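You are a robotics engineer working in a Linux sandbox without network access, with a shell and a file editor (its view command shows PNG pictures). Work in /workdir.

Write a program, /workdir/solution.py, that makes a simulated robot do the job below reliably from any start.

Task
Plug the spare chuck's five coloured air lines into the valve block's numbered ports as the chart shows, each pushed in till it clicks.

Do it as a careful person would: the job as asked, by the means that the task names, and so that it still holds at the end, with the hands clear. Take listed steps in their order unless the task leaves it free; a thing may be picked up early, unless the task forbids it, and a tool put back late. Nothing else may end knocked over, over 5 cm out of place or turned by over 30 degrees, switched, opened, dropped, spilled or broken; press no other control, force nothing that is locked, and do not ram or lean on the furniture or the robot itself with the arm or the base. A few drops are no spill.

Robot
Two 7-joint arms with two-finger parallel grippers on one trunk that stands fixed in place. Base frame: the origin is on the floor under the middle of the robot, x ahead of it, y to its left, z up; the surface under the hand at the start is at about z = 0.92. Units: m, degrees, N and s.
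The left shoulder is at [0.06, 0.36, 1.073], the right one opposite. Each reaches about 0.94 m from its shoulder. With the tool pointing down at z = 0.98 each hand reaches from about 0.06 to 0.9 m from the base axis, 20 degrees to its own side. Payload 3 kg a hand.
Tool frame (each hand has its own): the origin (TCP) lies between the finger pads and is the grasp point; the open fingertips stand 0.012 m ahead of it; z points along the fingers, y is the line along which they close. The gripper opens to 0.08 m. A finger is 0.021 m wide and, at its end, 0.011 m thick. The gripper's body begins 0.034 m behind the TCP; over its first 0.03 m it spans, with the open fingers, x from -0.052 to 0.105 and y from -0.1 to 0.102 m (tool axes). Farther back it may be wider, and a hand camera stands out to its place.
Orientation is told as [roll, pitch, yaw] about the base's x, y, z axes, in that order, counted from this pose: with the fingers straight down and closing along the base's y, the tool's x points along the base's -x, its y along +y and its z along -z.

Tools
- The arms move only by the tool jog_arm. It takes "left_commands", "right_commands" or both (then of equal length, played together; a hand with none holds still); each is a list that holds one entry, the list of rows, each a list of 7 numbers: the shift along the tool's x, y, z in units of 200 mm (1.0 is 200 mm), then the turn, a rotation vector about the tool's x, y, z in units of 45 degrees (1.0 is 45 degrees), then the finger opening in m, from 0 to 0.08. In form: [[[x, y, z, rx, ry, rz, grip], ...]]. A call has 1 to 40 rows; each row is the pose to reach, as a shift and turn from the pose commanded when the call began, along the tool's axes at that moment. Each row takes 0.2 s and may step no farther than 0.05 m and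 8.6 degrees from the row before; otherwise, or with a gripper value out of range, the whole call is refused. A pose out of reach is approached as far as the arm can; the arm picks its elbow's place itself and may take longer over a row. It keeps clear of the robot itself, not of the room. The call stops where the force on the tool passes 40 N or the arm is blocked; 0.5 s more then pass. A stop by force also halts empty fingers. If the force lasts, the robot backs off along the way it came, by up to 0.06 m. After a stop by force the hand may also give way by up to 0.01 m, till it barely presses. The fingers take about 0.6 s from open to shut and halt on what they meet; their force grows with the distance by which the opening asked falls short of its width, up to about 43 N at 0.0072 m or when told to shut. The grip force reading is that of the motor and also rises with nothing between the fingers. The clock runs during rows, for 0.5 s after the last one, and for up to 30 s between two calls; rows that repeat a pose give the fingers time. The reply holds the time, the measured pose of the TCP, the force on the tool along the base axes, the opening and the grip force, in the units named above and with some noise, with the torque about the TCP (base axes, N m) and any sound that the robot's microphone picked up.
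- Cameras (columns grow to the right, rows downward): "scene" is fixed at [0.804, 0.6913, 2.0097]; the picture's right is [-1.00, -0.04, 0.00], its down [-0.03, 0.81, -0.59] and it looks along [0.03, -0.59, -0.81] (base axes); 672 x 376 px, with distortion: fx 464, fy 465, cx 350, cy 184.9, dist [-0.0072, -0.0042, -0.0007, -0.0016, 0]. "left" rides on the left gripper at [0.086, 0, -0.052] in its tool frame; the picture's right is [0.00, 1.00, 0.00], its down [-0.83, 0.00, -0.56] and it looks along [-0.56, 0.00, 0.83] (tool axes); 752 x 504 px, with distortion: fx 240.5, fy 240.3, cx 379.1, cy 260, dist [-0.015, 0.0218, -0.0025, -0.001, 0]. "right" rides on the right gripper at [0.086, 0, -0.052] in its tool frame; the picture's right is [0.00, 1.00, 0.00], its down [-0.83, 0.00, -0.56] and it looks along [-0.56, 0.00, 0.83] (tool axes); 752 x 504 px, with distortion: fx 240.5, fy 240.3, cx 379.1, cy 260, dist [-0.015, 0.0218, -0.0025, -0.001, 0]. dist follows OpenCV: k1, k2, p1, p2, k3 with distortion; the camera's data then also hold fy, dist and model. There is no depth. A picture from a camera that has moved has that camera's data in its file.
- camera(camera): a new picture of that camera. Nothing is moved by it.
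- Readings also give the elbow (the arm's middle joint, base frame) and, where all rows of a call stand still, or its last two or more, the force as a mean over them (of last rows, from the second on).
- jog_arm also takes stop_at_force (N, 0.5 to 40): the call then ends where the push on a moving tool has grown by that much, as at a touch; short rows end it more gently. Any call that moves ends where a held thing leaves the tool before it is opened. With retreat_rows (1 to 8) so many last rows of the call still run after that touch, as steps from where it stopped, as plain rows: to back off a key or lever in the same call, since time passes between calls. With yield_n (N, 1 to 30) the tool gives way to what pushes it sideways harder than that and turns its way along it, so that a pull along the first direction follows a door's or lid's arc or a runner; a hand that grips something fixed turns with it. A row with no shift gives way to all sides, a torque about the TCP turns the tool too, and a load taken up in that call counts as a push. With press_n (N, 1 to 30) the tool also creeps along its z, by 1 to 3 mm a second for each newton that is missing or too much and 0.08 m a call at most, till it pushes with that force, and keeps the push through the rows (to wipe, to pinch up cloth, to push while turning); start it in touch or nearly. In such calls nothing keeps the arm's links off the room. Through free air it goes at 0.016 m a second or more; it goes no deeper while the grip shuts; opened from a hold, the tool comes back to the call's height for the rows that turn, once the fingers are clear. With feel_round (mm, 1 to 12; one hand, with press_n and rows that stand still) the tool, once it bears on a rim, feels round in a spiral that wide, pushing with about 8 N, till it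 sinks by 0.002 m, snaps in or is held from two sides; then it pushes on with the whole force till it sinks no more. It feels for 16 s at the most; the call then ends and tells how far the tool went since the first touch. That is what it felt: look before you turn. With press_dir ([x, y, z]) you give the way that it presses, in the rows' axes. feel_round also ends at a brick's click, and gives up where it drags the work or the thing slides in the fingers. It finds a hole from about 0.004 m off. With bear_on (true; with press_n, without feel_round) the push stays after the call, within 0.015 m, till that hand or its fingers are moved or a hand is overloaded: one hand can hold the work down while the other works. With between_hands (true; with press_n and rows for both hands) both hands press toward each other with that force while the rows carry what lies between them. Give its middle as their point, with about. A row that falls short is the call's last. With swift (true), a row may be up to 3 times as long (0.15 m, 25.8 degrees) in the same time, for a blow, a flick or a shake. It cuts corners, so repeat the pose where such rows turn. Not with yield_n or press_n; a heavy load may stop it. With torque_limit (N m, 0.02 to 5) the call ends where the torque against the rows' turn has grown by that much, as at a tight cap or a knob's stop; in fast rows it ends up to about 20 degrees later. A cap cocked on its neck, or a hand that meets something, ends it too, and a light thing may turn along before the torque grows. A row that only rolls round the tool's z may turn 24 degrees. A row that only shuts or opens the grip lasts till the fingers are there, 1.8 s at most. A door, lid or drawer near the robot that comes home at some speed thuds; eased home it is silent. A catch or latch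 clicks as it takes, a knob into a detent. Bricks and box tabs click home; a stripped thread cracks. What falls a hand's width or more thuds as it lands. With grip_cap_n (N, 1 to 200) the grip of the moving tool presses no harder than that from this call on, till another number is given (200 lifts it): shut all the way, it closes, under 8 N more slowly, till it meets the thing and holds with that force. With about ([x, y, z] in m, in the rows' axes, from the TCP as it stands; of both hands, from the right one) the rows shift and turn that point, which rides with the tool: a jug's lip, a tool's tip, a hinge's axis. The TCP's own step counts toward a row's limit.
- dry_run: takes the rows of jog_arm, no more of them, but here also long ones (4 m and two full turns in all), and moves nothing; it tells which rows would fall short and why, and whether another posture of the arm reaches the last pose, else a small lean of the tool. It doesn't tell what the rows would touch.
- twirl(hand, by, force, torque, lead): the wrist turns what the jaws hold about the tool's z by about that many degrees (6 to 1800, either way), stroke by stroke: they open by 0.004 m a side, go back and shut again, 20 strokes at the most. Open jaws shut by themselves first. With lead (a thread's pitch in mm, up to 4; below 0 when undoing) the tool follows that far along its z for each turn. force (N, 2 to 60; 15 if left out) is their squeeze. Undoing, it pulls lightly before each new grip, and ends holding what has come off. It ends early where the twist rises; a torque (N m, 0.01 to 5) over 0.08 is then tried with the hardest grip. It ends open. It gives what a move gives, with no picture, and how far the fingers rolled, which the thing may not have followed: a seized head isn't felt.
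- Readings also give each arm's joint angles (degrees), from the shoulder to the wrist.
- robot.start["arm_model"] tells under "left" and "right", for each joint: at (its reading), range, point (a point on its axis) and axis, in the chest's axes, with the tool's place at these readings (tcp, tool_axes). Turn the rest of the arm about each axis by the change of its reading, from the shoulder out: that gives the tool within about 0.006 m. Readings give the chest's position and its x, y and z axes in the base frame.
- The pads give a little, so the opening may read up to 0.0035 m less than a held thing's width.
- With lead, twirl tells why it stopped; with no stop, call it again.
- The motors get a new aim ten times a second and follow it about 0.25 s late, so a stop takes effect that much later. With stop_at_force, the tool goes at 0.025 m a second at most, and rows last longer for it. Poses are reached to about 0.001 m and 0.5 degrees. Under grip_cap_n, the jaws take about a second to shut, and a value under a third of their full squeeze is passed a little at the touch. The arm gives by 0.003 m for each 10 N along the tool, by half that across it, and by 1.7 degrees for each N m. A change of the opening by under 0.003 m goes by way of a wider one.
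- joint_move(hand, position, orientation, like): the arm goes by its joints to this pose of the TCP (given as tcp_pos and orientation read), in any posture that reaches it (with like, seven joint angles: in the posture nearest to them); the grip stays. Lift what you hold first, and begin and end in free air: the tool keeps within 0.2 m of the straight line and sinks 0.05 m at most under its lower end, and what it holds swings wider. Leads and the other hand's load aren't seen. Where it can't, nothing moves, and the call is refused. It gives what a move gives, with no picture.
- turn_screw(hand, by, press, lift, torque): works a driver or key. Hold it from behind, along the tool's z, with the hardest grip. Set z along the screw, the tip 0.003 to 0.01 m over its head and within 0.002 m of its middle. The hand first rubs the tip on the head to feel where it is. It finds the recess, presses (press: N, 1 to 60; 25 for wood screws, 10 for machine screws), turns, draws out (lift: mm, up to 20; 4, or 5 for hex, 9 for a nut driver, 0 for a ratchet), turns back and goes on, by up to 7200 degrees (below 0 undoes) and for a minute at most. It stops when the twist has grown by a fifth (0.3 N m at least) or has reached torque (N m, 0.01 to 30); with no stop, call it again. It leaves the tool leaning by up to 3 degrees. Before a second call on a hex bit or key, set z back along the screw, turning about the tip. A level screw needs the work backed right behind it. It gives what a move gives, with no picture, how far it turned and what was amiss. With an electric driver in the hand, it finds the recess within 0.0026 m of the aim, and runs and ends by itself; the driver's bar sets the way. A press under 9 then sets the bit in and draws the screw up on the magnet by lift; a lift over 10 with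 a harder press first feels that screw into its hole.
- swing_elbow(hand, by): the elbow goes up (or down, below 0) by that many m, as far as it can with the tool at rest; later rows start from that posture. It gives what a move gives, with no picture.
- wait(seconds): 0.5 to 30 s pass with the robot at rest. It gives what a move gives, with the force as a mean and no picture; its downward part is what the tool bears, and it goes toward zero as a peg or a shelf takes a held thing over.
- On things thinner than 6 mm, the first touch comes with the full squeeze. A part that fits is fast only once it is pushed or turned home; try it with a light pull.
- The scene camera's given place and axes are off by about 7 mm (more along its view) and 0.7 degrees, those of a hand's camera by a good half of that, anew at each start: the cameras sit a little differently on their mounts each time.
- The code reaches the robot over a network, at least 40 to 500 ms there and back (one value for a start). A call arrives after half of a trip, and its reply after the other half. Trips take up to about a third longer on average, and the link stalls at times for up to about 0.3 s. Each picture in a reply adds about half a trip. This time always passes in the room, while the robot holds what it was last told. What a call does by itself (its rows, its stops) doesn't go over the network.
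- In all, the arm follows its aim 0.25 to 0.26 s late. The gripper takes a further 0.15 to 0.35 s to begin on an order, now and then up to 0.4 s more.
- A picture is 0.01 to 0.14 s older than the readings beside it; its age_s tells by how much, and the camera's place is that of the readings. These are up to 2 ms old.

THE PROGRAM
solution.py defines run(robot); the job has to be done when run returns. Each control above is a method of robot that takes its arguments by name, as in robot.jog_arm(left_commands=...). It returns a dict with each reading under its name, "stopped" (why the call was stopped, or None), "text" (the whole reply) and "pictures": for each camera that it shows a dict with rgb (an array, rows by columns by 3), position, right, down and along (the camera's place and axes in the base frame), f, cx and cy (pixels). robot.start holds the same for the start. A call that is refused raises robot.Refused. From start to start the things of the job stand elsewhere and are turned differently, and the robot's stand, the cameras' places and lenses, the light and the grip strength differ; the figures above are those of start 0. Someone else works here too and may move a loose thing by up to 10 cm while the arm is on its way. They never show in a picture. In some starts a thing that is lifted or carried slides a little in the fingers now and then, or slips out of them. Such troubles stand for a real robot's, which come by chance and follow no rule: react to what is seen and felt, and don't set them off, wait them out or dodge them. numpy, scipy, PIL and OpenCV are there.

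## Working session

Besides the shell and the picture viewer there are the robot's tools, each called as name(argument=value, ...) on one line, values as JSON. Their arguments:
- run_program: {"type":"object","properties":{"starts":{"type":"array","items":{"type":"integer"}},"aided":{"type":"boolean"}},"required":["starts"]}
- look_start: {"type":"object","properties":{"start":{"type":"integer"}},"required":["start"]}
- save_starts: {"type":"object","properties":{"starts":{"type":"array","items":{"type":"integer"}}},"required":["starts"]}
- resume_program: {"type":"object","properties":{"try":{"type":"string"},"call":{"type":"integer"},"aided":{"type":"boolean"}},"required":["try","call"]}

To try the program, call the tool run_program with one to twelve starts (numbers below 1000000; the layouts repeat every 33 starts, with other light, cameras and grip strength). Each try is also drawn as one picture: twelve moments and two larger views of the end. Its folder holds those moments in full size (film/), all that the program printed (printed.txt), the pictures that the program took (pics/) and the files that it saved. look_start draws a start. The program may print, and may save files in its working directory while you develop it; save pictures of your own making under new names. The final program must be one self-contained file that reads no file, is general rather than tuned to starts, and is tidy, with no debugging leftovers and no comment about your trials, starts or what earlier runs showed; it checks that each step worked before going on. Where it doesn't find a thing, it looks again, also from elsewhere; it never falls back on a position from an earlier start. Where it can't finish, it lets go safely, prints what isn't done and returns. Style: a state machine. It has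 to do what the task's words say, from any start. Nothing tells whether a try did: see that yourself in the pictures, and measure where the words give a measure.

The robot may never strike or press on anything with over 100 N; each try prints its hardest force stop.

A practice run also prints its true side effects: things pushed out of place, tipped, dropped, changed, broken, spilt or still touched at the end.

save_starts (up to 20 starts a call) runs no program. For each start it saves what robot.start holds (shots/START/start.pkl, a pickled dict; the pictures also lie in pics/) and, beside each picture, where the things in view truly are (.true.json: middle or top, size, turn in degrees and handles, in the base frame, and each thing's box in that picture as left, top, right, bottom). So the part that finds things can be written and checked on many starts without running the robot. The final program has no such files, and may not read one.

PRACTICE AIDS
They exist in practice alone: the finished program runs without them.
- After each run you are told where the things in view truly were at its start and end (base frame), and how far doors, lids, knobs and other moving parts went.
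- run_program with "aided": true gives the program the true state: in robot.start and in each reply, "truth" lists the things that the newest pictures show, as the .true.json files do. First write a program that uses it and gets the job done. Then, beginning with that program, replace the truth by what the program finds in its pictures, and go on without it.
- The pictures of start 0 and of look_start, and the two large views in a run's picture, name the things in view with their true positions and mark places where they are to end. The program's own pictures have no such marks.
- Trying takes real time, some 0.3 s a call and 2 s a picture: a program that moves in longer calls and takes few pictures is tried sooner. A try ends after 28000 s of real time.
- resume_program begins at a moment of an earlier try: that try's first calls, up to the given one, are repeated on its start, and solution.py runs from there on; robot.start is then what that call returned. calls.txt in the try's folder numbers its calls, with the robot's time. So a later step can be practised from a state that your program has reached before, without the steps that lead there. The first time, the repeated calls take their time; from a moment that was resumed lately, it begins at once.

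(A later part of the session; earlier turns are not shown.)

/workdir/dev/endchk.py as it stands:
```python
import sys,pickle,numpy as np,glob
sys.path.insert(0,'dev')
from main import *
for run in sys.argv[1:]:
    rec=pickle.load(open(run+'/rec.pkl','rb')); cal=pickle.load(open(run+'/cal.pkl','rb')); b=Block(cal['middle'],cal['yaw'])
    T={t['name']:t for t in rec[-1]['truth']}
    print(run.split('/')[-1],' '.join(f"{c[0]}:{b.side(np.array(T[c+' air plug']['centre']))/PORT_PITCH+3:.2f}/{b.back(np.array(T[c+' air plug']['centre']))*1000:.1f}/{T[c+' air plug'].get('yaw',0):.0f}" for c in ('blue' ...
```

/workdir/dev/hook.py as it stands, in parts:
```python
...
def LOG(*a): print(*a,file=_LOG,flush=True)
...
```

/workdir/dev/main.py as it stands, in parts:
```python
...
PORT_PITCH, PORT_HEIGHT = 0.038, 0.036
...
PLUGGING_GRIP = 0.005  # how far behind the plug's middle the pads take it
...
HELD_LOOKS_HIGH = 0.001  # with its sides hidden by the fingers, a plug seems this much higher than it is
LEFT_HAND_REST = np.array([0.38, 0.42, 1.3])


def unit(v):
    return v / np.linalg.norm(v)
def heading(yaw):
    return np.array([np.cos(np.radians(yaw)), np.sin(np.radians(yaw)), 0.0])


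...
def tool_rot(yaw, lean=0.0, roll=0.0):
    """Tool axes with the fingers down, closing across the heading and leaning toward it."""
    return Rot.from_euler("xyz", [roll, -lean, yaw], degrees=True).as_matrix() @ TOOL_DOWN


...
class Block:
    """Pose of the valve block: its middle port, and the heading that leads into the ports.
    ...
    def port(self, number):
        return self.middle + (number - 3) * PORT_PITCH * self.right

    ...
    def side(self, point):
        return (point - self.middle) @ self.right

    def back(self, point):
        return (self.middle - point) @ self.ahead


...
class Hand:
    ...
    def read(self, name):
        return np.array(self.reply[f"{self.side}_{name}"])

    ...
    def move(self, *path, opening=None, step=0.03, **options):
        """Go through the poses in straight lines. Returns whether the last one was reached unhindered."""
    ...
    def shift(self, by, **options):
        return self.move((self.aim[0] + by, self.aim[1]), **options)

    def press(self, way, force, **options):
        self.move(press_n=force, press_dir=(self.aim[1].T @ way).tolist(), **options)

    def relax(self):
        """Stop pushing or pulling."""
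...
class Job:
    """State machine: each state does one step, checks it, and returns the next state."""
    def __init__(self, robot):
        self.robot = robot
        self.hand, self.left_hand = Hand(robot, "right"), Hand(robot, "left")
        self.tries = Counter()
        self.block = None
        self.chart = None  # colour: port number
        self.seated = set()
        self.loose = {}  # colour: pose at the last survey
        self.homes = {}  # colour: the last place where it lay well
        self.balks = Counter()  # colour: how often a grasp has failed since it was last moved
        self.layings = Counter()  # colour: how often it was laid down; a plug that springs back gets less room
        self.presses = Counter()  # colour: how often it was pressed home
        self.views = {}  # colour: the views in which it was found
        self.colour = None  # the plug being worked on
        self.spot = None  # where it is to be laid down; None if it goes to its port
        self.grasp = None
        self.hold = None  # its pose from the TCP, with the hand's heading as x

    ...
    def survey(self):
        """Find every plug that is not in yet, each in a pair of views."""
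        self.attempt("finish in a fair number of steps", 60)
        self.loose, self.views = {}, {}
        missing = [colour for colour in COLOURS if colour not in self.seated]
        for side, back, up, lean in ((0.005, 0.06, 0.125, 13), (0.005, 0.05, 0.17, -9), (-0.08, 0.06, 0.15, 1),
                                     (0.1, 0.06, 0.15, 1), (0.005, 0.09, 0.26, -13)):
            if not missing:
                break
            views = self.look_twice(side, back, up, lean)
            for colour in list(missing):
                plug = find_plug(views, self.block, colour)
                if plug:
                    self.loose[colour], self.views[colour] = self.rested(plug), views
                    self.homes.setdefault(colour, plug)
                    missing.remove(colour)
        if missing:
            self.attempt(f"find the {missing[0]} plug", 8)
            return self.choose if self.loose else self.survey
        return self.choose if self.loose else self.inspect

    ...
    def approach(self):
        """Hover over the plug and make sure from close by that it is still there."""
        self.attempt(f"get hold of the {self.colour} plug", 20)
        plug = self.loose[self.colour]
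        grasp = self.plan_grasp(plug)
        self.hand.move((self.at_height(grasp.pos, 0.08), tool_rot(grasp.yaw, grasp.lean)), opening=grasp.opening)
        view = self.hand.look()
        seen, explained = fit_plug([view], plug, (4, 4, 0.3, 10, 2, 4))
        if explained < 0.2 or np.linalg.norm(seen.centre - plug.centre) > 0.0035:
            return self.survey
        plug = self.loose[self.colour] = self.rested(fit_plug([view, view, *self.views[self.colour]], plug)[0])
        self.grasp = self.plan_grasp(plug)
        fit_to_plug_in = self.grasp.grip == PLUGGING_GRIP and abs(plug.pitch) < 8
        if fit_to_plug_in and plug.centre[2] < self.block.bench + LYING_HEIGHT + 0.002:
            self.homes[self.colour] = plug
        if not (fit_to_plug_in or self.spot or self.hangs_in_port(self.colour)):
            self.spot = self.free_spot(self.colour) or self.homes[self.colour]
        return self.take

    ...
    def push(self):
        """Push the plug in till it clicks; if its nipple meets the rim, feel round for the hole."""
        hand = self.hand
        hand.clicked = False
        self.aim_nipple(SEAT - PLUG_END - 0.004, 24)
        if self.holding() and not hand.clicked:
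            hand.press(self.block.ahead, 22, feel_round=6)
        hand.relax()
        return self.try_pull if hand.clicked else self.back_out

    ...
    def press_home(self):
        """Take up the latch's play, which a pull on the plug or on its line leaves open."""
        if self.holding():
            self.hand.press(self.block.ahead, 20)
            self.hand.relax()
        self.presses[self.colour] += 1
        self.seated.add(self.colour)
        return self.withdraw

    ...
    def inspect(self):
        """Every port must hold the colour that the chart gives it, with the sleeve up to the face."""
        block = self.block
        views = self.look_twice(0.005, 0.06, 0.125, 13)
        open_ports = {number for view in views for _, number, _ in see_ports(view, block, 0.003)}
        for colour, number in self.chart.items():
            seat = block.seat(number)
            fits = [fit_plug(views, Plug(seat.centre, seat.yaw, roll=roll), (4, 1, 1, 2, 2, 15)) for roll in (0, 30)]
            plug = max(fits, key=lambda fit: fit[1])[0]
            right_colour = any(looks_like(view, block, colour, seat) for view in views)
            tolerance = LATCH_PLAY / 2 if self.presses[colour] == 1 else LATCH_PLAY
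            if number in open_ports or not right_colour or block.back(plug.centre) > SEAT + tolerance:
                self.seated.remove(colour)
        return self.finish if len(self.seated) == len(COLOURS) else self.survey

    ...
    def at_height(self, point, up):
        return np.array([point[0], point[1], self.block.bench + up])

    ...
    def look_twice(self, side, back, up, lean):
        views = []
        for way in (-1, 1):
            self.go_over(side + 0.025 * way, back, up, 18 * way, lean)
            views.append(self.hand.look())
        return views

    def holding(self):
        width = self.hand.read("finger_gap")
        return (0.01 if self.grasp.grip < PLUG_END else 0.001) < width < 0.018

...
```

View /workdir/v/a.png

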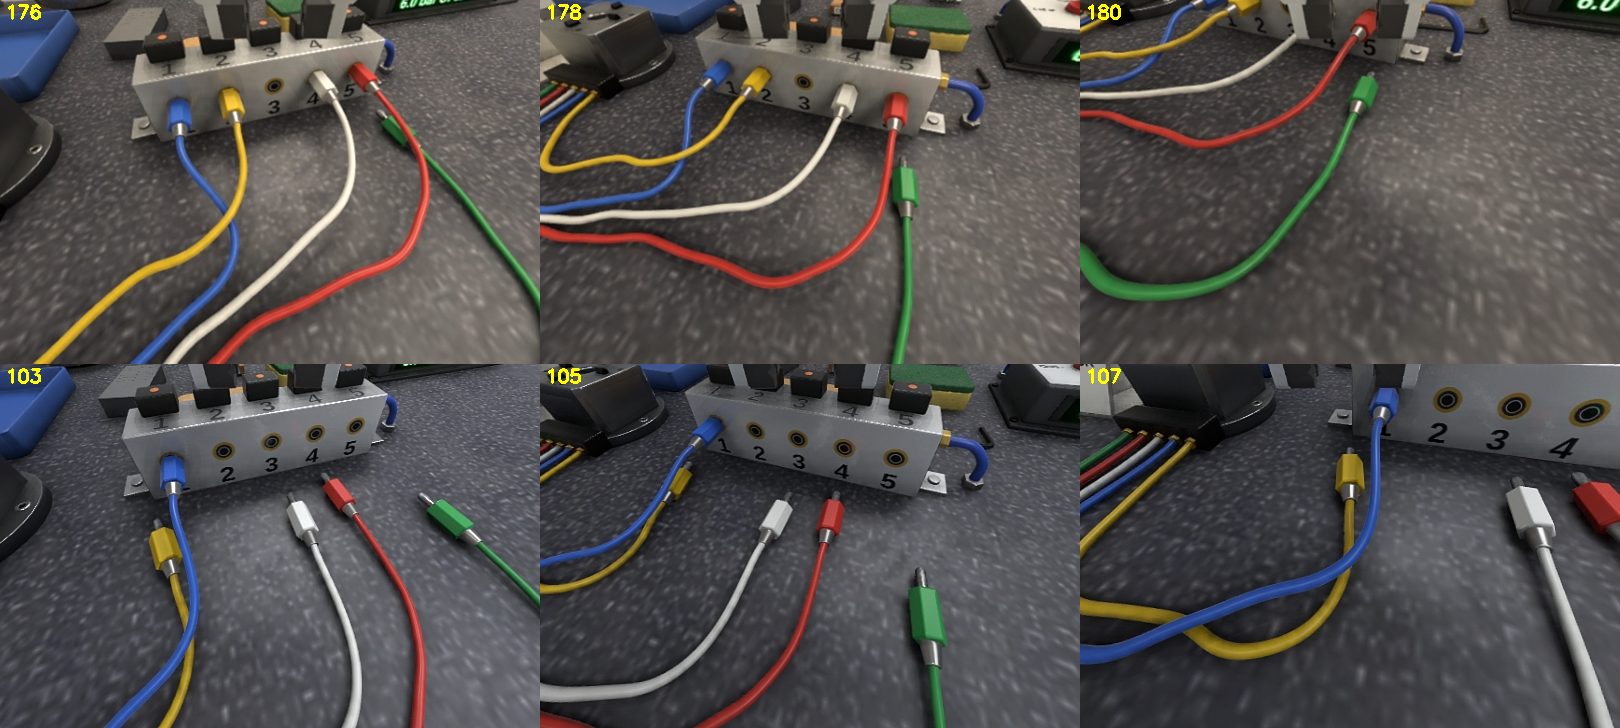

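```bash
cd /workdir && python - <<'EOF'
p='dev/main.py'; s=open(p).read()
def rep(a,b):
    global s
    assert s.count(a)==1,(s.count(a),a)
    s=s.replace(a,b)
rep('''    def press(self, way, force, **options):
        self.move(press_n=force, press_dir=(self.aim[1].T @ way).tolist(), **options)

''','')
rep('''            hand.press(self.block.ahead, 22, feel_round=6)
''','''            hand.move(press_n=22, feel_round=6, press_dir=(hand.aim[1].T @ self.block.ahead).tolist())
''')
rep('''            self.hand.press(self.block.ahead, 20)
''','''            self.hand.shift(0.008 * self.block.ahead, step=0.0015, stop_at_force=18)
''')
rep('''        for side, back, up, lean in ((0.005, 0.06, 0.125, 13), (0.005, 0.05, 0.17, -9), (-0.08, 0.06, 0.15, 1),
                                     (0.1, 0.06, 0.15, 1), (0.005, 0.09, 0.26, -13)):
            if not missing:
                break
            views = self.look_twice(side, back, up, lean)
''','''        for place in np.roll(SURVEY_PLACES, -self.doubts, 0):
            if not missing:
                break
            views = self.look_twice(*place)
''')
rep('''        views = self.look_twice(0.005, 0.06, 0.125, 13)
''','''        views = self.look_twice(*SURVEY_PLACES[0])
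''')
rep('''LEFT_HAND_REST = np.array([0.38, 0.42, 1.3])
''','''LEFT_HAND_REST = np.array([0.38, 0.42, 1.3])
SURVEY_PLACES = ((0.005, 0.06, 0.125, 13), (0.005, 0.05, 0.17, -9), (-0.08, 0.06, 0.15, 1), (0.1, 0.06, 0.15, 1),
                 (0.005, 0.09, 0.26, -13))  # of the hand, as in Block.at, each with its lean
''')
rep('''np.linalg.norm(seen.centre - plug.centre) > 0.0035:
            return self.survey
''','''np.linalg.norm(seen.centre - plug.centre) > 0.0035:
            self.doubts += 1
            return self.survey
        self.doubts = 0
''')
rep('''        self.colour = None  # the plug being''','''        self.doubts = 0  # how many surveys in a row a closer look has contradicted; the next begins elsewhere
        self.colour = None  # the plug being''')
open(p,'w').write(s)
EOF
cat > dev/doubt.py <<'EOF'

# ---- fault injection: always survey from other places
import random as _rd2
_sv=Job.survey
def survey(s):
    if s.doubts==0: s.doubts=_rd2.choice([1,2,3,4])
    LOG('NOTE doubts',s.doubts)
    return _sv(s)
Job.survey=survey
EOF
cat dev/main.py dev/hook.py dev/doubt.py > solution.py; python -c "import solution"; rm -f log.txt
```

```text
(no output)
```

run_program(starts=[60,74,36,45], aided=true)

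```text
start 60: the program ran to its end; ended at 287 s after 185 calls; force stops 0; side effects: none; picture: runs/018_start60/film.png
truly, at the start (base frame, m): yellow air line middle [0.351, -0.287, 0.923]; yellow air plug middle [0.416, -0.359, 0.927], turned -97.0 degrees; blue air line middle [0.334, -0.299, 0.923]; blue air plug middle [0.405, -0.396, 0.927], turned -94.0 degrees; white air line middle [0.322, -0.313, 0.923]; white air plug middle [0.401, -0.431, 0.927], turned -89.0 degrees; red air line middle [0.312, -0.327, 0.923]; red air plug middle [0.402, -0.473, 0.927], turned -88.0 degrees; green air line middle [0.302, -0.345, 0.923]; green air plug middle [0.396, -0.544, 0.927], turned -97.0 degrees; port chart middle [0.447, -0.048, 0.987], turned -94.0 degrees; finished parts tray middle [0.64, -0.1, 0.935], turned -90.0 degrees; nail brush middle [0.56, -0.41, 0.937], turned -90.0 degrees; hex key middle [0.56, -0.56, 0.922], turned -80.0 degrees; sponge middle [0.65, -0.54, 0.936]; air supply valve middle [0.656, -0.691, 0.982], turned to 90.0 degrees (shut 0.0, open 90.0)
truly, at the end (base frame, m): yellow air line middle [0.375, -0.318, 0.938]; yellow air plug middle [0.452, -0.398, 0.956], turned -90.0 degrees; blue air line middle [0.358, -0.299, 0.931]; blue air plug middle [0.452, -0.36, 0.956], turned -90.0 degrees; white air line middle [0.353, -0.334, 0.931]; white air plug middle [0.452, -0.474, 0.956], turned -91.0 degrees; red air line middle [0.345, -0.353, 0.929]; red air plug middle [0.452, -0.512, 0.956], turned -90.0 degrees; green air line middle [0.31, -0.302, 0.929]; green air plug middle [0.452, -0.436, 0.956], turned -90.0 degrees; nail brush middle [0.56, -0.41, 0.937], turned -90.0 degrees; hex key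 middle [0.56, -0.56, 0.922], turned -80.0 degrees; sponge middle [0.65, -0.54, 0.936]; finished workpiece middle [0.66, -0.31, 0.933], turned -10.0 degrees; rubber stamp middle [0.7, -0.43, 0.959], turned -90.0 degrees; air supply valve middle [0.656, -0.691, 0.982], turned to 90.0 degrees (shut 0.0, open 90.0)
truly, parts that move: air supply valve turns from 0 (shut) to 90 (open) degrees: 90 at the start, 90 to 90 on the way, 90 at the end; chuck valve turns from 0 (shut) to 90 (open) degrees: 0 at the start, 0 to 0 on the way, 0 at the end
Done: blue in port 1, yellow in port 2, green in port 3, white in port 4, red in port 5

start 74: the program ran to its end; ended at 327 s after 186 calls; force stops 0; side effects: none; picture: runs/018_start74/film.png
truly, at the start (base frame, m): yellow air line middle [0.544, 0.143, 0.925]; yellow air plug middle [0.621, 0.123, 0.927], turned -48.0 degrees; blue air line middle [0.554, 0.124, 0.923]; blue air plug middle [0.666, 0.098, 0.927], turned -41.0 degrees; white air line middle [0.552, 0.111, 0.923]; white air plug middle [0.691, 0.072, 0.927], turned -48.0 degrees; red air line middle [0.558, 0.097, 0.923]; red air plug middle [0.732, 0.056, 0.927], turned -47.0 degrees; green air line middle [0.555, 0.074, 0.923]; green air plug middle [0.743, 0.012, 0.927], turned -42.0 degrees; port chart middle [0.403, 0.347, 0.987], turned -52.0 degrees; finished parts tray middle [0.629, 0.488, 0.935], turned -45.0 degrees; nail brush middle [0.792, 0.212, 0.937], turned -45.0 degrees; finished workpiece middle [0.792, 0.354, 0.933], turned 35.0 degrees
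truly, at the end (base frame, m): yellow air line middle [0.6, 0.147, 0.939]; yellow air plug middle [0.707, 0.144, 0.956], turned -45.0 degrees; blue air line middle [0.569, 0.146, 0.934]; blue air plug middle [0.68, 0.171, 0.956], turned -45.0 degrees; white air line middle [0.594, 0.121, 0.931]; white air plug middle [0.761, 0.091, 0.956], turned -45.0 degrees; red air line middle [0.598, 0.099, 0.929]; red air plug middle [0.788, 0.064, 0.956], turned -45.0 degrees; green air line middle [0.542, 0.112, 0.929]; green air plug middle [0.734, 0.117, 0.956], turned -45.0 degrees; nail brush middle [0.792, 0.212, 0.937], turned -45.0 degrees; hex key middle [0.898, 0.106, 0.922], turned -35.0 degrees; sponge middle [0.948, 0.184, 0.936]; port chart middle [0.403, 0.347, 0.987], turned -52.0 degrees; finished workpiece middle [0.792, 0.354, 0.933], turned 35.0 degrees; rubber stamp middle [0.905, 0.297, 0.959], turned -45.0 degrees
truly, parts that move: air supply valve turns from 0 (shut) to 90 (open) degrees: 90 at the start, 90 to 90 on the way, 90 at the end
Done: blue in port 1, yellow in port 2, green in port 3, white in port 4, red in port 5

start 36: the program ran to its end; ended at 280 s after 187 calls; force stops 0; side effects: none; picture: runs/018_start36/film.png
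truly, at the start (base frame, m): yellow air line middle [0.334, -0.222, 0.927]; yellow air plug middle [0.377, -0.278, 0.927], turned -97.0 degrees; blue air line middle [0.34, -0.248, 0.923]; blue air plug middle [0.421, -0.337, 0.927], turned -90.0 degrees; white air line middle [0.317, -0.262, 0.923]; white air plug middle [0.387, -0.38, 0.927], turned -88.0 degrees; red air line middle [0.311, -0.273, 0.923]; red air plug middle [0.405, -0.42, 0.927], turned -95.0 degrees; green air line middle [0.296, -0.296, 0.923]; green air plug middle [0.384, -0.486, 0.927], turned -90.0 degrees; port chart middle [0.461, 0.02, 0.987], turned -92.0 degrees; finished parts tray middle [0.64, -0.05, 0.935], turned -90.0 degrees; finished workpiece middle [0.66, -0.26, 0.933], turned -10.0 degrees; nail brush middle [0.56, -0.36, 0.937], turned -90.0 degrees; hex key middle [0.56, -0.51, 0.922], turned -80.0 degrees; scrap tin middle [0.83, 0.03, 0.937], turned -90.0 degrees
truly, at the end (base frame, m): yellow air line middle [0.378, -0.274, 0.941]; yellow air plug middle [0.452, -0.348, 0.956], turned -90.0 degrees; blue air line middle [0.357, -0.25, 0.932]; blue air plug middle [0.452, -0.31, 0.956], turned -90.0 degrees; white air line middle [0.353, -0.284, 0.931]; white air plug middle [0.452, -0.424, 0.956], turned -90.0 degrees; red air line middle [0.344, -0.306, 0.931]; red air plug middle [0.452, -0.462, 0.956], turned -90.0 degrees; green air line middle [0.31, -0.252, 0.929]; green air plug middle [0.452, -0.386, 0.956], turned -90.0 degrees; nail brush middle [0.56, -0.36, 0.937], turned -90.0 degrees; hex key middle [0.56, -0.51, 0.922], turned -80.0 degrees; sponge middle [0.65, -0.49, 0.936]; finished workpiece middle [0.66, -0.26, 0.933], turned -10.0 degrees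; rubber stamp middle [0.7, -0.38, 0.959], turned -90.0 degrees; air supply valve middle [0.656, -0.641, 0.982], turned to 90.0 degrees (shut 0.0, open 90.0)
truly, parts that move: air supply valve turns from 0 (shut) to 90 (open) degrees: 90 at the start, 90 to 90 on the way, 90 at the end; chuck valve turns from 0 (shut) to 90 (open) degrees: 0 at the start, 0 to 0 on the way, 0 at the end
Done: blue in port 1, yellow in port 2, green in port 3, white in port 4, red in port 5

start 45: the program ran to its end; ended at 276 s after 185 calls; force stops 0; side effects: none; picture: runs/018_start45/film.png
truly, at the start (base frame, m): yellow air line middle [0.558, 0.009, 0.923]; yellow air plug middle [0.654, 0.004, 0.927], turned -51.0 degrees; blue air line middle [0.566, -0.009, 0.923]; blue air plug middle [0.689, -0.023, 0.927], turned -44.0 degrees; white air line middle [0.564, -0.025, 0.923]; white air plug middle [0.712, -0.048, 0.927], turned -43.0 degrees; red air line middle [0.563, -0.04, 0.923]; red air plug middle [0.738, -0.074, 0.927], turned -45.0 degrees; green air line middle [0.573, -0.065, 0.923]; green air plug middle [0.777, -0.121, 0.927], turned -40.0 degrees; port chart middle [0.442, 0.226, 0.987], turned -41.0 degrees; finished parts tray middle [0.629, 0.347, 0.935], turned -45.0 degrees; finished workpiece middle [0.792, 0.212, 0.933], turned 35.0 degrees; nail brush middle [0.792, 0.071, 0.937], turned -45.0 degrees; cut-out slug middle [0.71, 0.512, 0.929], turned -50.0 degrees; cut-out slug middle [0.678, 0.544, 0.928], turned -70.0 degrees
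truly, at the end (base frame, m): yellow air line middle [0.596, 0.006, 0.937]; yellow air plug middle [0.707, 0.003, 0.956], turned -45.0 degrees; blue air line middle [0.57, 0.007, 0.931]; blue air plug middle [0.68, 0.03, 0.956], turned -45.0 degrees; white air line middle [0.591, -0.02, 0.931]; white air plug middle [0.761, -0.051, 0.956], turned -45.0 degrees; red air line middle [0.599, -0.042, 0.929]; red air plug middle [0.788, -0.078, 0.956], turned -45.0 degrees; green air line middle [0.538, -0.03, 0.929]; green air plug middle [0.734, -0.024, 0.956], turned -45.0 degrees; nail brush middle [0.792, 0.071, 0.937], turned -45.0 degrees; hex key middle [0.898, -0.035, 0.922], turned -35.0 degrees; sponge middle [0.948, 0.043, 0.936]; finished workpiece middle [0.792, 0.212, 0.933], turned 35.0 degrees; rubber stamp middle [0.905, 0.156, 0.959], turned -45.0 degrees; air supply valve middle [1.058, -0.06, 0.982], turned to 90.0 degrees (shut 0.0, open 90.0)
truly, parts that move: air supply valve turns from 0 (shut) to 90 (open) degrees: 90 at the start, 90 to 90 on the way, 90 at the end; chuck valve turns from 0 (shut) to 90 (open) degrees: 0 at the start, 0 to 0 on the way, 0 at the end
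Done: blue in port 1, yellow in port 2, green in port 3, white in port 4, red in port 5
```

```bash
cd /workdir && python dev/sum.py runs/018*; python dev/endchk.py runs/018*; grep -A6 "STATE press_home" runs/018_start60/log.txt runs/018_start74/log.txt -h | sed -E "s/ T \[[^]]*\]//; s/j4 [0-9.]* //; s/ jog_ r//; s/the force on the tool ch[^']*//" | cut -c1-170 | grep -v "^--" | head -34
```

```text
018_start36 B R>4.16 W>3.05 Y G>6.17 R W G | Done
018_start45 Y>-0.18 B W>3.05 Y G>6.16 R W G | Done
018_start60 Y>-0.18 B W>3.00 Y G>6.16 R W G | Done
018_start74 Y>-0.18 Y>-0.18 B Y G>6.16 R W G | Done
018_start36 b:1.02/9.5/-90 y:2.02/9.7/-90 g:3.02/9.8/-90 w:4.02/10.0/-90 r:5.02/10.2/-90
018_start45 b:1.01/10.1/-45 y:2.01/10.1/-45 g:3.02/10.0/-45 w:4.02/10.0/-45 r:5.03/10.0/-45
018_start60 b:1.02/10.1/-90 y:2.02/9.9/-90 g:3.02/9.7/-90 w:4.02/9.5/-91 r:5.02/9.3/-90
018_start74 b:1.01/10.5/-45 y:2.02/10.4/-45 g:3.02/10.4/-45 w:4.01/9.6/-45 r:5.01/9.6/-45
STATE press_home blue  hold [ 6.2  0.  -7.1] p0.0 r0.0
#55 t86.5 [0.4459, -0.36, 0.9634] [0.0, -6.8, -0.2] F [0.1, 0.4, -1.1] gap 0.0142 36.8 ['stopped in row 6 (right hand): '] {'stop_at_force': 18}
#56 t87.6 [0.4459, -0.36, 0.9634] [0.0, -6.7, -0.2] F [-0.2, 0.1, -2.4] gap 0.0142 36.8  
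STATE withdraw blue  hold [ 6.2  0.  -7.1] p0.0 r0.0
#57 t88.8 [0.4462, -0.3598, 0.9646] [-0.3, -7.0, -0.1] F [-0.4, -0.1, -0.5] gap 0.0216 0.1  
#58 t90.5 [0.4422, -0.3591, 1.0102] [-0.3, -7.0, -0.1] F [-0.7, -0.4, 0.6] gap 0.0216 0.0  
NOTE doubts 2
STATE press_home yellow  hold [ 6.   0.  -7.9] p0.0 r0.0
#93 t146.7 [0.4475, -0.3981, 0.9641] [0.0, -6.9, -0.2] F [-2.1, 2.8, 0.2] gap 0.0145 37.1 ['stopped in row 6 (right hand): '] {'stop_at_force': 18}
#94 t147.8 [0.4475, -0.3981, 0.9641] [0.0, -6.9, -0.2] F [-1.8, 2.7, -0.3] gap 0.0145 36.9  
STATE withdraw yellow  hold [ 6.   0.  -7.9] p0.0 r0.0
#95 t149.3 [0.4481, -0.3987, 0.964] [0.0, -6.9, -0.2] F [-0.9, -0.1, -1.1] gap 0.0215 0.0  
#96 t151.0 [0.4439, -0.3984, 1.0105] [0.0, -6.9, -0.2] F [0.8, 0.3, 1.3] gap 0.0215 0.0  
NOTE doubts 2
STATE press_home red  hold [ 5.4  0.  -7.8] p0.0 r0.0
#131 t204.1 [0.4451, -0.512, 0.9636] [0.1, -6.7, -0.1] F [-3.6, -2.0, 0.8] gap 0.0146 36.7 ['stopped in row 6 (right hand): '] {'stop_at_force': 18}
#132 t205.2 [0.4451, -0.5119, 0.9636] [0.1, -6.6, -0.2] F [-2.7, -1.4, 0.8] gap 0.0146 37.1  
STATE withdraw red  hold [ 5.4  0.  -7.8] p0.0 r0.0
#133 t206.4 [0.4453, -0.5117, 0.9637] [0.1, -7.1, -0.3] F [0.4, -0.6, -0.7] gap 0.0216 0.0  
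#134 t208.1 [0.4403, -0.5116, 1.0097] [0.1, -7.1, -0.3] F [0.5, 0.3, -0.5] gap 0.0216 0.1  
NOTE doubts 1
STATE press_home white  hold [ 4.5  0.  -7.7] p0.0 r0.0
#154 t236.8 [0.4471, -0.4738, 0.9633] [0.1, -6.7, -0.4] F [-0.3, -0.7, 0.4] gap 0.0145 37.0 ['stopped in row 5 (right hand): '] {'stop_at_force': 18}
#155 t237.9 [0.4471, -0.4738, 0.9633] [0.1, -6.6, -0.5] F [-1.8, -1.4, 1.3] gap 0.0145 36.7  
STATE withdraw white  hold [ 4.5  0.  -7.7] p0.0 r0.0
#156 t239.1 [0.4478, -0.4731, 0.9633] [-0.3, -7.0, -0.4] F [0.2, 0.1, 0.5] gap 0.0214 0.2  
#157 t240.8 [0.4437, -0.4743, 1.0102] [-0.3, -7.0, -0.4] F [0.6, 1.2, 0.3] gap 0.0214 0.2  
NOTE doubts 4
STATE press_home green  hold [ 6.1 -0.  -8.4] p-2.8 r0.0
#177 t275.2 [0.4434, -0.4359, 0.9651] [0.0, -6.6, -0.3] F [0.0, -0.1, -0.5] gap 0.0148 36.7 ['stopped in row 5 (right hand): '] {'stop_at_force': 18}
#178 t276.2 [0.4433, -0.4359, 0.965] [0.0, -7.0, -0.3] F [0.8, -0.7, -2.7] gap 0.0148 36.6  
STATE withdraw green  hold [ 6.1 -0.  -8.4] p-2.8 r0.0
#179 t277.5 [0.4439, -0.436, 0.9657] [0.0, -7.0, -0.3] F [0.7, 0.0, -0.7] gap 0.0218 0.1  
#180 t279.1 [0.4396, -0.4356, 1.01] [0.0, -7.0, -0.3] F [-0.2, 0.0, 0.3] gap 0.0218 0.0  
```

```bash
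cd /workdir && cat > dev/move.py <<'EOF'

# ---- fault injection: a plug is moved by up to 10 cm and turned
import random as _rd
_R=_rd.Random(); _LEFT=dict(move=2)
def _mv(name):
    f=getattr(Job,name)
    def g(s):
        if _LEFT['move'] and s.grasp.grip==PLUGGING_GRIP and s.holding() and _R.random()<0.35:
            b=s.block; here=s.hand.aim[0]
            for _ in range(100):
                p=here+_R.uniform(0.05,0.1)*heading(_R.uniform(0,360))
                if b.back(p)>0.045 and b.side(p)>-0.14 and all(np.linalg.norm((p-q.centre)[:2])>0.03 for c,q in s.loose.items() if c!=s.colour) and all(abs(b.side(p)-b.side(b.port(s.chart[c])))>0.03 or b.back(p)>0.11 for c in s.seated): break
            else: return f(s)
            _LEFT['move']-=1; turn=_R.uniform(-45,45); yaw=b.yaw+turn
            LOG('NOTE FAULT move',s.colour,round(b.side(p)/PORT_PITCH+3,2),round(b.back(p),3),round(turn))
            rot=tool_rot(yaw,s.grasp.lean)
            s.hand.move((s.at_height(here,0.07),s.hand.aim[1]),(s.at_height(p,0.07),rot),step=0.01,stop_at_force=15)
            s.hand.move((s.at_height(s.hand.aim[0],0.02),rot),step=0.005,stop_at_force=6)
            return s.withdraw
        return f(s)
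    setattr(Job,name,g)
_mv('carry'); _mv('lay_down')
EOF
cat dev/main.py dev/hook.py dev/move.py > solution.py; python -c "import solution"; rm -f log.txt
```

```text
(no output)
```

run_program(starts=[60,74,36,45,35,62], aided=true)

```text
start 60: the program ran to its end; ended at 315 s after 198 calls; force stops 0; side effects: none; picture: runs/019_start60/film.png
truly, at the start (base frame, m): yellow air line middle [0.351, -0.287, 0.923]; yellow air plug middle [0.416, -0.359, 0.927], turned -97.0 degrees; blue air line middle [0.334, -0.299, 0.923]; blue air plug middle [0.405, -0.396, 0.927], turned -94.0 degrees; white air line middle [0.322, -0.313, 0.923]; white air plug middle [0.401, -0.431, 0.927], turned -89.0 degrees; red air line middle [0.312, -0.327, 0.923]; red air plug middle [0.402, -0.473, 0.927], turned -88.0 degrees; green air line middle [0.302, -0.345, 0.923]; green air plug middle [0.396, -0.544, 0.927], turned -97.0 degrees; port chart middle [0.447, -0.048, 0.987], turned -94.0 degrees; finished parts tray middle [0.64, -0.1, 0.935], turned -90.0 degrees; nail brush middle [0.56, -0.41, 0.937], turned -90.0 degrees; hex key middle [0.56, -0.56, 0.922], turned -80.0 degrees; sponge middle [0.65, -0.54, 0.936]; air supply valve middle [0.656, -0.691, 0.982], turned to 90.0 degrees (shut 0.0, open 90.0)
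truly, at the end (base frame, m): yellow air line middle [0.375, -0.317, 0.938]; yellow air plug middle [0.451, -0.398, 0.956], turned -91.0 degrees; blue air line middle [0.358, -0.299, 0.932]; blue air plug middle [0.452, -0.36, 0.956], turned -90.0 degrees; white air line middle [0.353, -0.334, 0.931]; white air plug middle [0.452, -0.474, 0.956], turned -90.0 degrees; red air line middle [0.345, -0.351, 0.929]; red air plug middle [0.452, -0.512, 0.956], turned -90.0 degrees; green air line middle [0.31, -0.302, 0.929]; green air plug middle [0.452, -0.436, 0.956], turned -90.0 degrees; nail brush middle [0.56, -0.41, 0.937], turned -90.0 degrees; hex key middle [0.56, -0.56, 0.922], turned -80.0 degrees; sponge middle [0.65, -0.54, 0.936]; finished workpiece middle [0.66, -0.31, 0.933], turned -10.0 degrees; rubber stamp middle [0.7, -0.43, 0.959], turned -90.0 degrees; air supply valve middle [0.656, -0.691, 0.982], turned to 90.0 degrees (shut 0.0, open 90.0)
truly, parts that move: air supply valve turns from 0 (shut) to 90 (open) degrees: 90 at the start, 90 to 90 on the way, 90 at the end; chuck valve turns from 0 (shut) to 90 (open) degrees: 0 at the start, 0 to 0 on the way, 0 at the end; top drawer slides from 0 (shut) to 420 (open) mm: 0 at the start, 0 to 0 on the way, 0 at the end
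Done: blue in port 1, yellow in port 2, green in port 3, white in port 4, red in port 5

start 74: the program ran to its end; ended at 370 s after 204 calls; force stops 0; side effects: none; picture: runs/019_start74/film.png
truly, at the start (base frame, m): yellow air line middle [0.544, 0.143, 0.925]; yellow air plug middle [0.621, 0.123, 0.927], turned -48.0 degrees; blue air line middle [0.554, 0.124, 0.923]; blue air plug middle [0.666, 0.098, 0.927], turned -41.0 degrees; white air line middle [0.552, 0.111, 0.923]; white air plug middle [0.691, 0.072, 0.927], turned -48.0 degrees; red air line middle [0.558, 0.097, 0.923]; red air plug middle [0.732, 0.056, 0.927], turned -47.0 degrees; green air line middle [0.555, 0.074, 0.923]; green air plug middle [0.743, 0.012, 0.927], turned -42.0 degrees; port chart middle [0.403, 0.347, 0.987], turned -52.0 degrees; finished parts tray middle [0.629, 0.488, 0.935], turned -45.0 degrees; nail brush middle [0.792, 0.212, 0.937], turned -45.0 degrees; finished workpiece middle [0.792, 0.354, 0.933], turned 35.0 degrees
truly, at the end (base frame, m): yellow air line middle [0.598, 0.149, 0.939]; yellow air plug middle [0.707, 0.144, 0.956], turned -45.0 degrees; blue air line middle [0.569, 0.146, 0.934]; blue air plug middle [0.68, 0.171, 0.956], turned -45.0 degrees; white air line middle [0.594, 0.121, 0.932]; white air plug middle [0.761, 0.091, 0.956], turned -45.0 degrees; red air line middle [0.598, 0.099, 0.929]; red air plug middle [0.788, 0.064, 0.956], turned -45.0 degrees; green air line middle [0.543, 0.112, 0.929]; green air plug middle [0.734, 0.117, 0.955], turned -46.0 degrees; nail brush middle [0.792, 0.212, 0.937], turned -45.0 degrees; hex key middle [0.898, 0.106, 0.922], turned -35.0 degrees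; sponge middle [0.948, 0.184, 0.936]; port chart middle [0.403, 0.347, 0.987], turned -52.0 degrees; finished workpiece middle [0.792, 0.354, 0.933], turned 35.0 degrees; rubber stamp middle [0.905, 0.297, 0.959], turned -45.0 degrees
truly, parts that move: air supply valve turns from 0 (shut) to 90 (open) degrees: 90 at the start, 90 to 90 on the way, 90 at the end
Done: blue in port 1, yellow in port 2, green in port 3, white in port 4, red in port 5

start 36: the program ran to its end; ended at 476 s after 302 calls; force stops 0; side effects: none; picture: runs/019_start36/film.png
truly, at the start (base frame, m): yellow air line middle [0.334, -0.222, 0.927]; yellow air plug middle [0.377, -0.278, 0.927], turned -97.0 degrees; blue air line middle [0.34, -0.248, 0.923]; blue air plug middle [0.421, -0.337, 0.927], turned -90.0 degrees; white air line middle [0.317, -0.262, 0.923]; white air plug middle [0.387, -0.38, 0.927], turned -88.0 degrees; red air line middle [0.311, -0.273, 0.923]; red air plug middle [0.405, -0.42, 0.927], turned -95.0 degrees; green air line middle [0.296, -0.296, 0.923]; green air plug middle [0.384, -0.486, 0.927], turned -90.0 degrees; port chart middle [0.461, 0.02, 0.987], turned -92.0 degrees; finished parts tray middle [0.64, -0.05, 0.935], turned -90.0 degrees; finished workpiece middle [0.66, -0.26, 0.933], turned -10.0 degrees; nail brush middle [0.56, -0.36, 0.937], turned -90.0 degrees; hex key middle [0.56, -0.51, 0.922], turned -80.0 degrees; scrap tin middle [0.83, 0.03, 0.937], turned -90.0 degrees
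truly, at the end (base frame, m): yellow air line middle [0.379, -0.275, 0.937]; yellow air plug middle [0.451, -0.347, 0.956], turned -92.0 degrees; blue air line middle [0.331, -0.242, 0.929]; blue air plug middle [0.382, -0.293, 0.93], turned -30.0 degrees; white air line middle [0.32, -0.258, 0.923]; white air plug middle [0.395, -0.384, 0.927], turned -96.0 degrees; red air line middle [0.31, -0.272, 0.923]; red air plug middle [0.403, -0.428, 0.927], turned -102.0 degrees; green air line middle [0.296, -0.296, 0.923]; green air plug middle [0.384, -0.486, 0.927], turned -90.0 degrees; nail brush middle [0.56, -0.36, 0.937], turned -90.0 degrees; hex key middle [0.56, -0.51, 0.922], turned -80.0 degrees; sponge middle [0.65, -0.49, 0.936]; rubber stamp middle [0.7, -0.38, 0.959], turned -90.0 degrees; finished workpiece middle [0.66, -0.26, 0.933], turned -10.0 degrees; air supply valve middle [0.656, -0.641, 0.982], turned to 90.0 degrees (shut 0.0, open 90.0)
truly, parts that move: air supply valve turns from 0 (shut) to 90 (open) degrees: 90 at the start, 90 to 90 on the way, 90 at the end; chuck valve turns from 0 (shut) to 90 (open) degrees: 0 at the start, 0 to 0 on the way, 0 at the end
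Not done: could not get hold of the blue plug. Not plugged in: red, green, blue, white.

start 45: the program ran to its end; ended at 296 s after 185 calls; force stops 0; side effects: none; picture: runs/019_start45/film.png
truly, at the start (base frame, m): yellow air line middle [0.558, 0.009, 0.923]; yellow air plug middle [0.654, 0.004, 0.927], turned -51.0 degrees; blue air line middle [0.566, -0.009, 0.923]; blue air plug middle [0.689, -0.023, 0.927], turned -44.0 degrees; white air line middle [0.564, -0.025, 0.923]; white air plug middle [0.712, -0.048, 0.927], turned -43.0 degrees; red air line middle [0.563, -0.04, 0.923]; red air plug middle [0.738, -0.074, 0.927], turned -45.0 degrees; green air line middle [0.573, -0.065, 0.923]; green air plug middle [0.777, -0.121, 0.927], turned -40.0 degrees; port chart middle [0.442, 0.226, 0.987], turned -41.0 degrees; finished parts tray middle [0.629, 0.347, 0.935], turned -45.0 degrees; finished workpiece middle [0.792, 0.212, 0.933], turned 35.0 degrees; nail brush middle [0.792, 0.071, 0.937], turned -45.0 degrees; cut-out slug middle [0.71, 0.512, 0.929], turned -50.0 degrees; cut-out slug middle [0.678, 0.544, 0.928], turned -70.0 degrees
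truly, at the end (base frame, m): yellow air line middle [0.596, 0.006, 0.937]; yellow air plug middle [0.707, 0.003, 0.956], turned -45.0 degrees; blue air line middle [0.563, 0.009, 0.93]; blue air plug middle [0.68, 0.03, 0.956], turned -45.0 degrees; white air line middle [0.594, -0.024, 0.934]; white air plug middle [0.761, -0.051, 0.955], turned -45.0 degrees; red air line middle [0.602, -0.038, 0.933]; red air plug middle [0.788, -0.078, 0.956], turned -45.0 degrees; green air line middle [0.538, -0.03, 0.929]; green air plug middle [0.734, -0.024, 0.956], turned -45.0 degrees; nail brush middle [0.792, 0.071, 0.937], turned -45.0 degrees; hex key middle [0.898, -0.035, 0.922], turned -35.0 degrees; sponge middle [0.948, 0.043, 0.936]; finished workpiece middle [0.792, 0.212, 0.933], turned 35.0 degrees; rubber stamp middle [0.905, 0.156, 0.959], turned -45.0 degrees; air supply valve middle [1.058, -0.06, 0.982], turned to 90.0 degrees (shut 0.0, open 90.0)
truly, parts that move: air supply valve turns from 0 (shut) to 90 (open) degrees: 90 at the start, 90 to 90 on the way, 90 at the end; chuck valve turns from 0 (shut) to 90 (open) degrees: 0 at the start, 0 to 0 on the way, 0 at the end
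Done: blue in port 1, yellow in port 2, green in port 3, white in port 4, red in port 5

start 35: the program ran to its end; ended at 492 s after 300 calls; force stops 0; side effects: none; picture: runs/019_start35/film.png
truly, at the start (base frame, m): yellow air line middle [0.514, -0.034, 0.923]; yellow air plug middle [0.598, -0.056, 0.927], turned -48.0 degrees; blue air line middle [0.518, -0.05, 0.923]; blue air plug middle [0.63, -0.072, 0.927], turned -43.0 degrees; white air line middle [0.526, -0.064, 0.923]; white air plug middle [0.675, -0.091, 0.927], turned -45.0 degrees; red air line middle [0.526, -0.078, 0.923]; red air plug middle [0.7, -0.118, 0.927], turned -44.0 degrees; green air line middle [0.52, -0.101, 0.923]; green air plug middle [0.714, -0.167, 0.927], turned -52.0 degrees; port chart middle [0.347, 0.151, 0.987], turned -28.0 degrees; finished parts tray middle [0.594, 0.311, 0.935], turned -45.0 degrees; finished workpiece middle [0.757, 0.177, 0.933], turned 35.0 degrees; nail brush middle [0.757, 0.036, 0.937], turned -45.0 degrees
truly, at the end (base frame, m): yellow air line middle [0.588, 0.005, 0.972]; yellow air plug middle [0.671, -0.033, 0.957], turned -46.0 degrees; blue air line middle [0.528, -0.029, 0.936]; blue air plug middle [0.645, -0.005, 0.956], turned -45.0 degrees; white air line middle [0.561, -0.059, 0.93]; white air plug middle [0.726, -0.086, 0.956], turned -45.0 degrees; red air line middle [0.562, -0.076, 0.929]; red air plug middle [0.752, -0.113, 0.956], turned -45.0 degrees; green air line middle [0.516, -0.07, 0.929]; green air plug middle [0.699, -0.059, 0.956], turned -45.0 degrees; nail brush middle [0.757, 0.036, 0.937], turned -45.0 degrees; hex key middle [0.863, -0.07, 0.922], turned -35.0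 degrees; sponge middle [0.912, 0.007, 0.936]; finished workpiece middle [0.757, 0.177, 0.933], turned 35.0 degrees; rubber stamp middle [0.87, 0.121, 0.959], turned -45.0 degrees; air supply valve middle [1.023, -0.095, 0.982], turned to 90.0 degrees (shut 0.0, open 90.0)
truly, parts that move: air supply valve turns from 0 (shut) to 90 (open) degrees: 90 at the start, 90 to 90 on the way, 90 at the end; chuck valve turns from 0 (shut) to 90 (open) degrees: 0 at the start, 0 to 0 on the way, 0 at the end
Done: blue in port 1, yellow in port 2, green in port 3, white in port 4, red in port 5

start 62: the program ran to its end; ended at 328 s after 210 calls; force stops 0; side effects: none; picture: runs/019_start62/film.png
truly, at the start (base frame, m): yellow air line middle [0.514, 0.039, 0.923]; yellow air plug middle [0.597, 0.025, 0.927], turned -44.0 degrees; blue air line middle [0.513, 0.026, 0.923]; blue air plug middle [0.628, 0.005, 0.927], turned -51.0 degrees; white air line middle [0.522, 0.012, 0.923]; white air plug middle [0.67, -0.009, 0.927], turned -49.0 degrees; red air line middle [0.524, -0.006, 0.923]; red air plug middle [0.699, -0.041, 0.927], turned -51.0 degrees; green air line middle [0.531, -0.026, 0.923]; green air plug middle [0.736, -0.081, 0.927], turned -42.0 degrees; port chart middle [0.428, 0.303, 0.987], turned -52.0 degrees; finished parts tray middle [0.594, 0.382, 0.935], turned -45.0 degrees; finished workpiece middle [0.757, 0.248, 0.933], turned 35.0 degrees; nail brush middle [0.757, 0.106, 0.937], turned -45.0 degrees; cut-out slug middle [0.675, 0.547, 0.929], turned -50.0 degrees; rubber stamp middle [0.87, 0.191, 0.959], turned -45.0 degrees
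truly, at the end (base frame, m): yellow air line middle [0.562, 0.041, 0.938]; yellow air plug middle [0.672, 0.038, 0.956], turned -45.0 degrees; blue air line middle [0.529, 0.044, 0.931]; blue air plug middle [0.645, 0.065, 0.956], turned -45.0 degrees; white air line middle [0.561, 0.011, 0.935]; white air plug middle [0.726, -0.015, 0.956], turned -45.0 degrees; red air line middle [0.563, -0.006, 0.929]; red air plug middle [0.752, -0.042, 0.955], turned -45.0 degrees; green air line middle [0.503, 0.005, 0.929]; green air plug middle [0.699, 0.012, 0.956], turned -45.0 degrees; nail brush middle [0.757, 0.106, 0.937], turned -45.0 degrees; hex key middle [0.863, 0.0, 0.922], turned -35.0 degrees; sponge middle [0.912, 0.078, 0.936]; finished workpiece middle [0.757, 0.248, 0.933], turned 35.0 degrees; rubber stamp middle [0.87, 0.191, 0.959], turned -45.0 degrees; port chart middle [0.428, 0.303, 0.987], turned -52.0 degrees
truly, parts that move: air supply valve turns from 0 (shut) to 90 (open) degrees: 90 at the start, 90 to 90 on the way, 90 at the end
Done: blue in port 1, yellow in port 2, green in port 3, white in port 4, red in port 5
```

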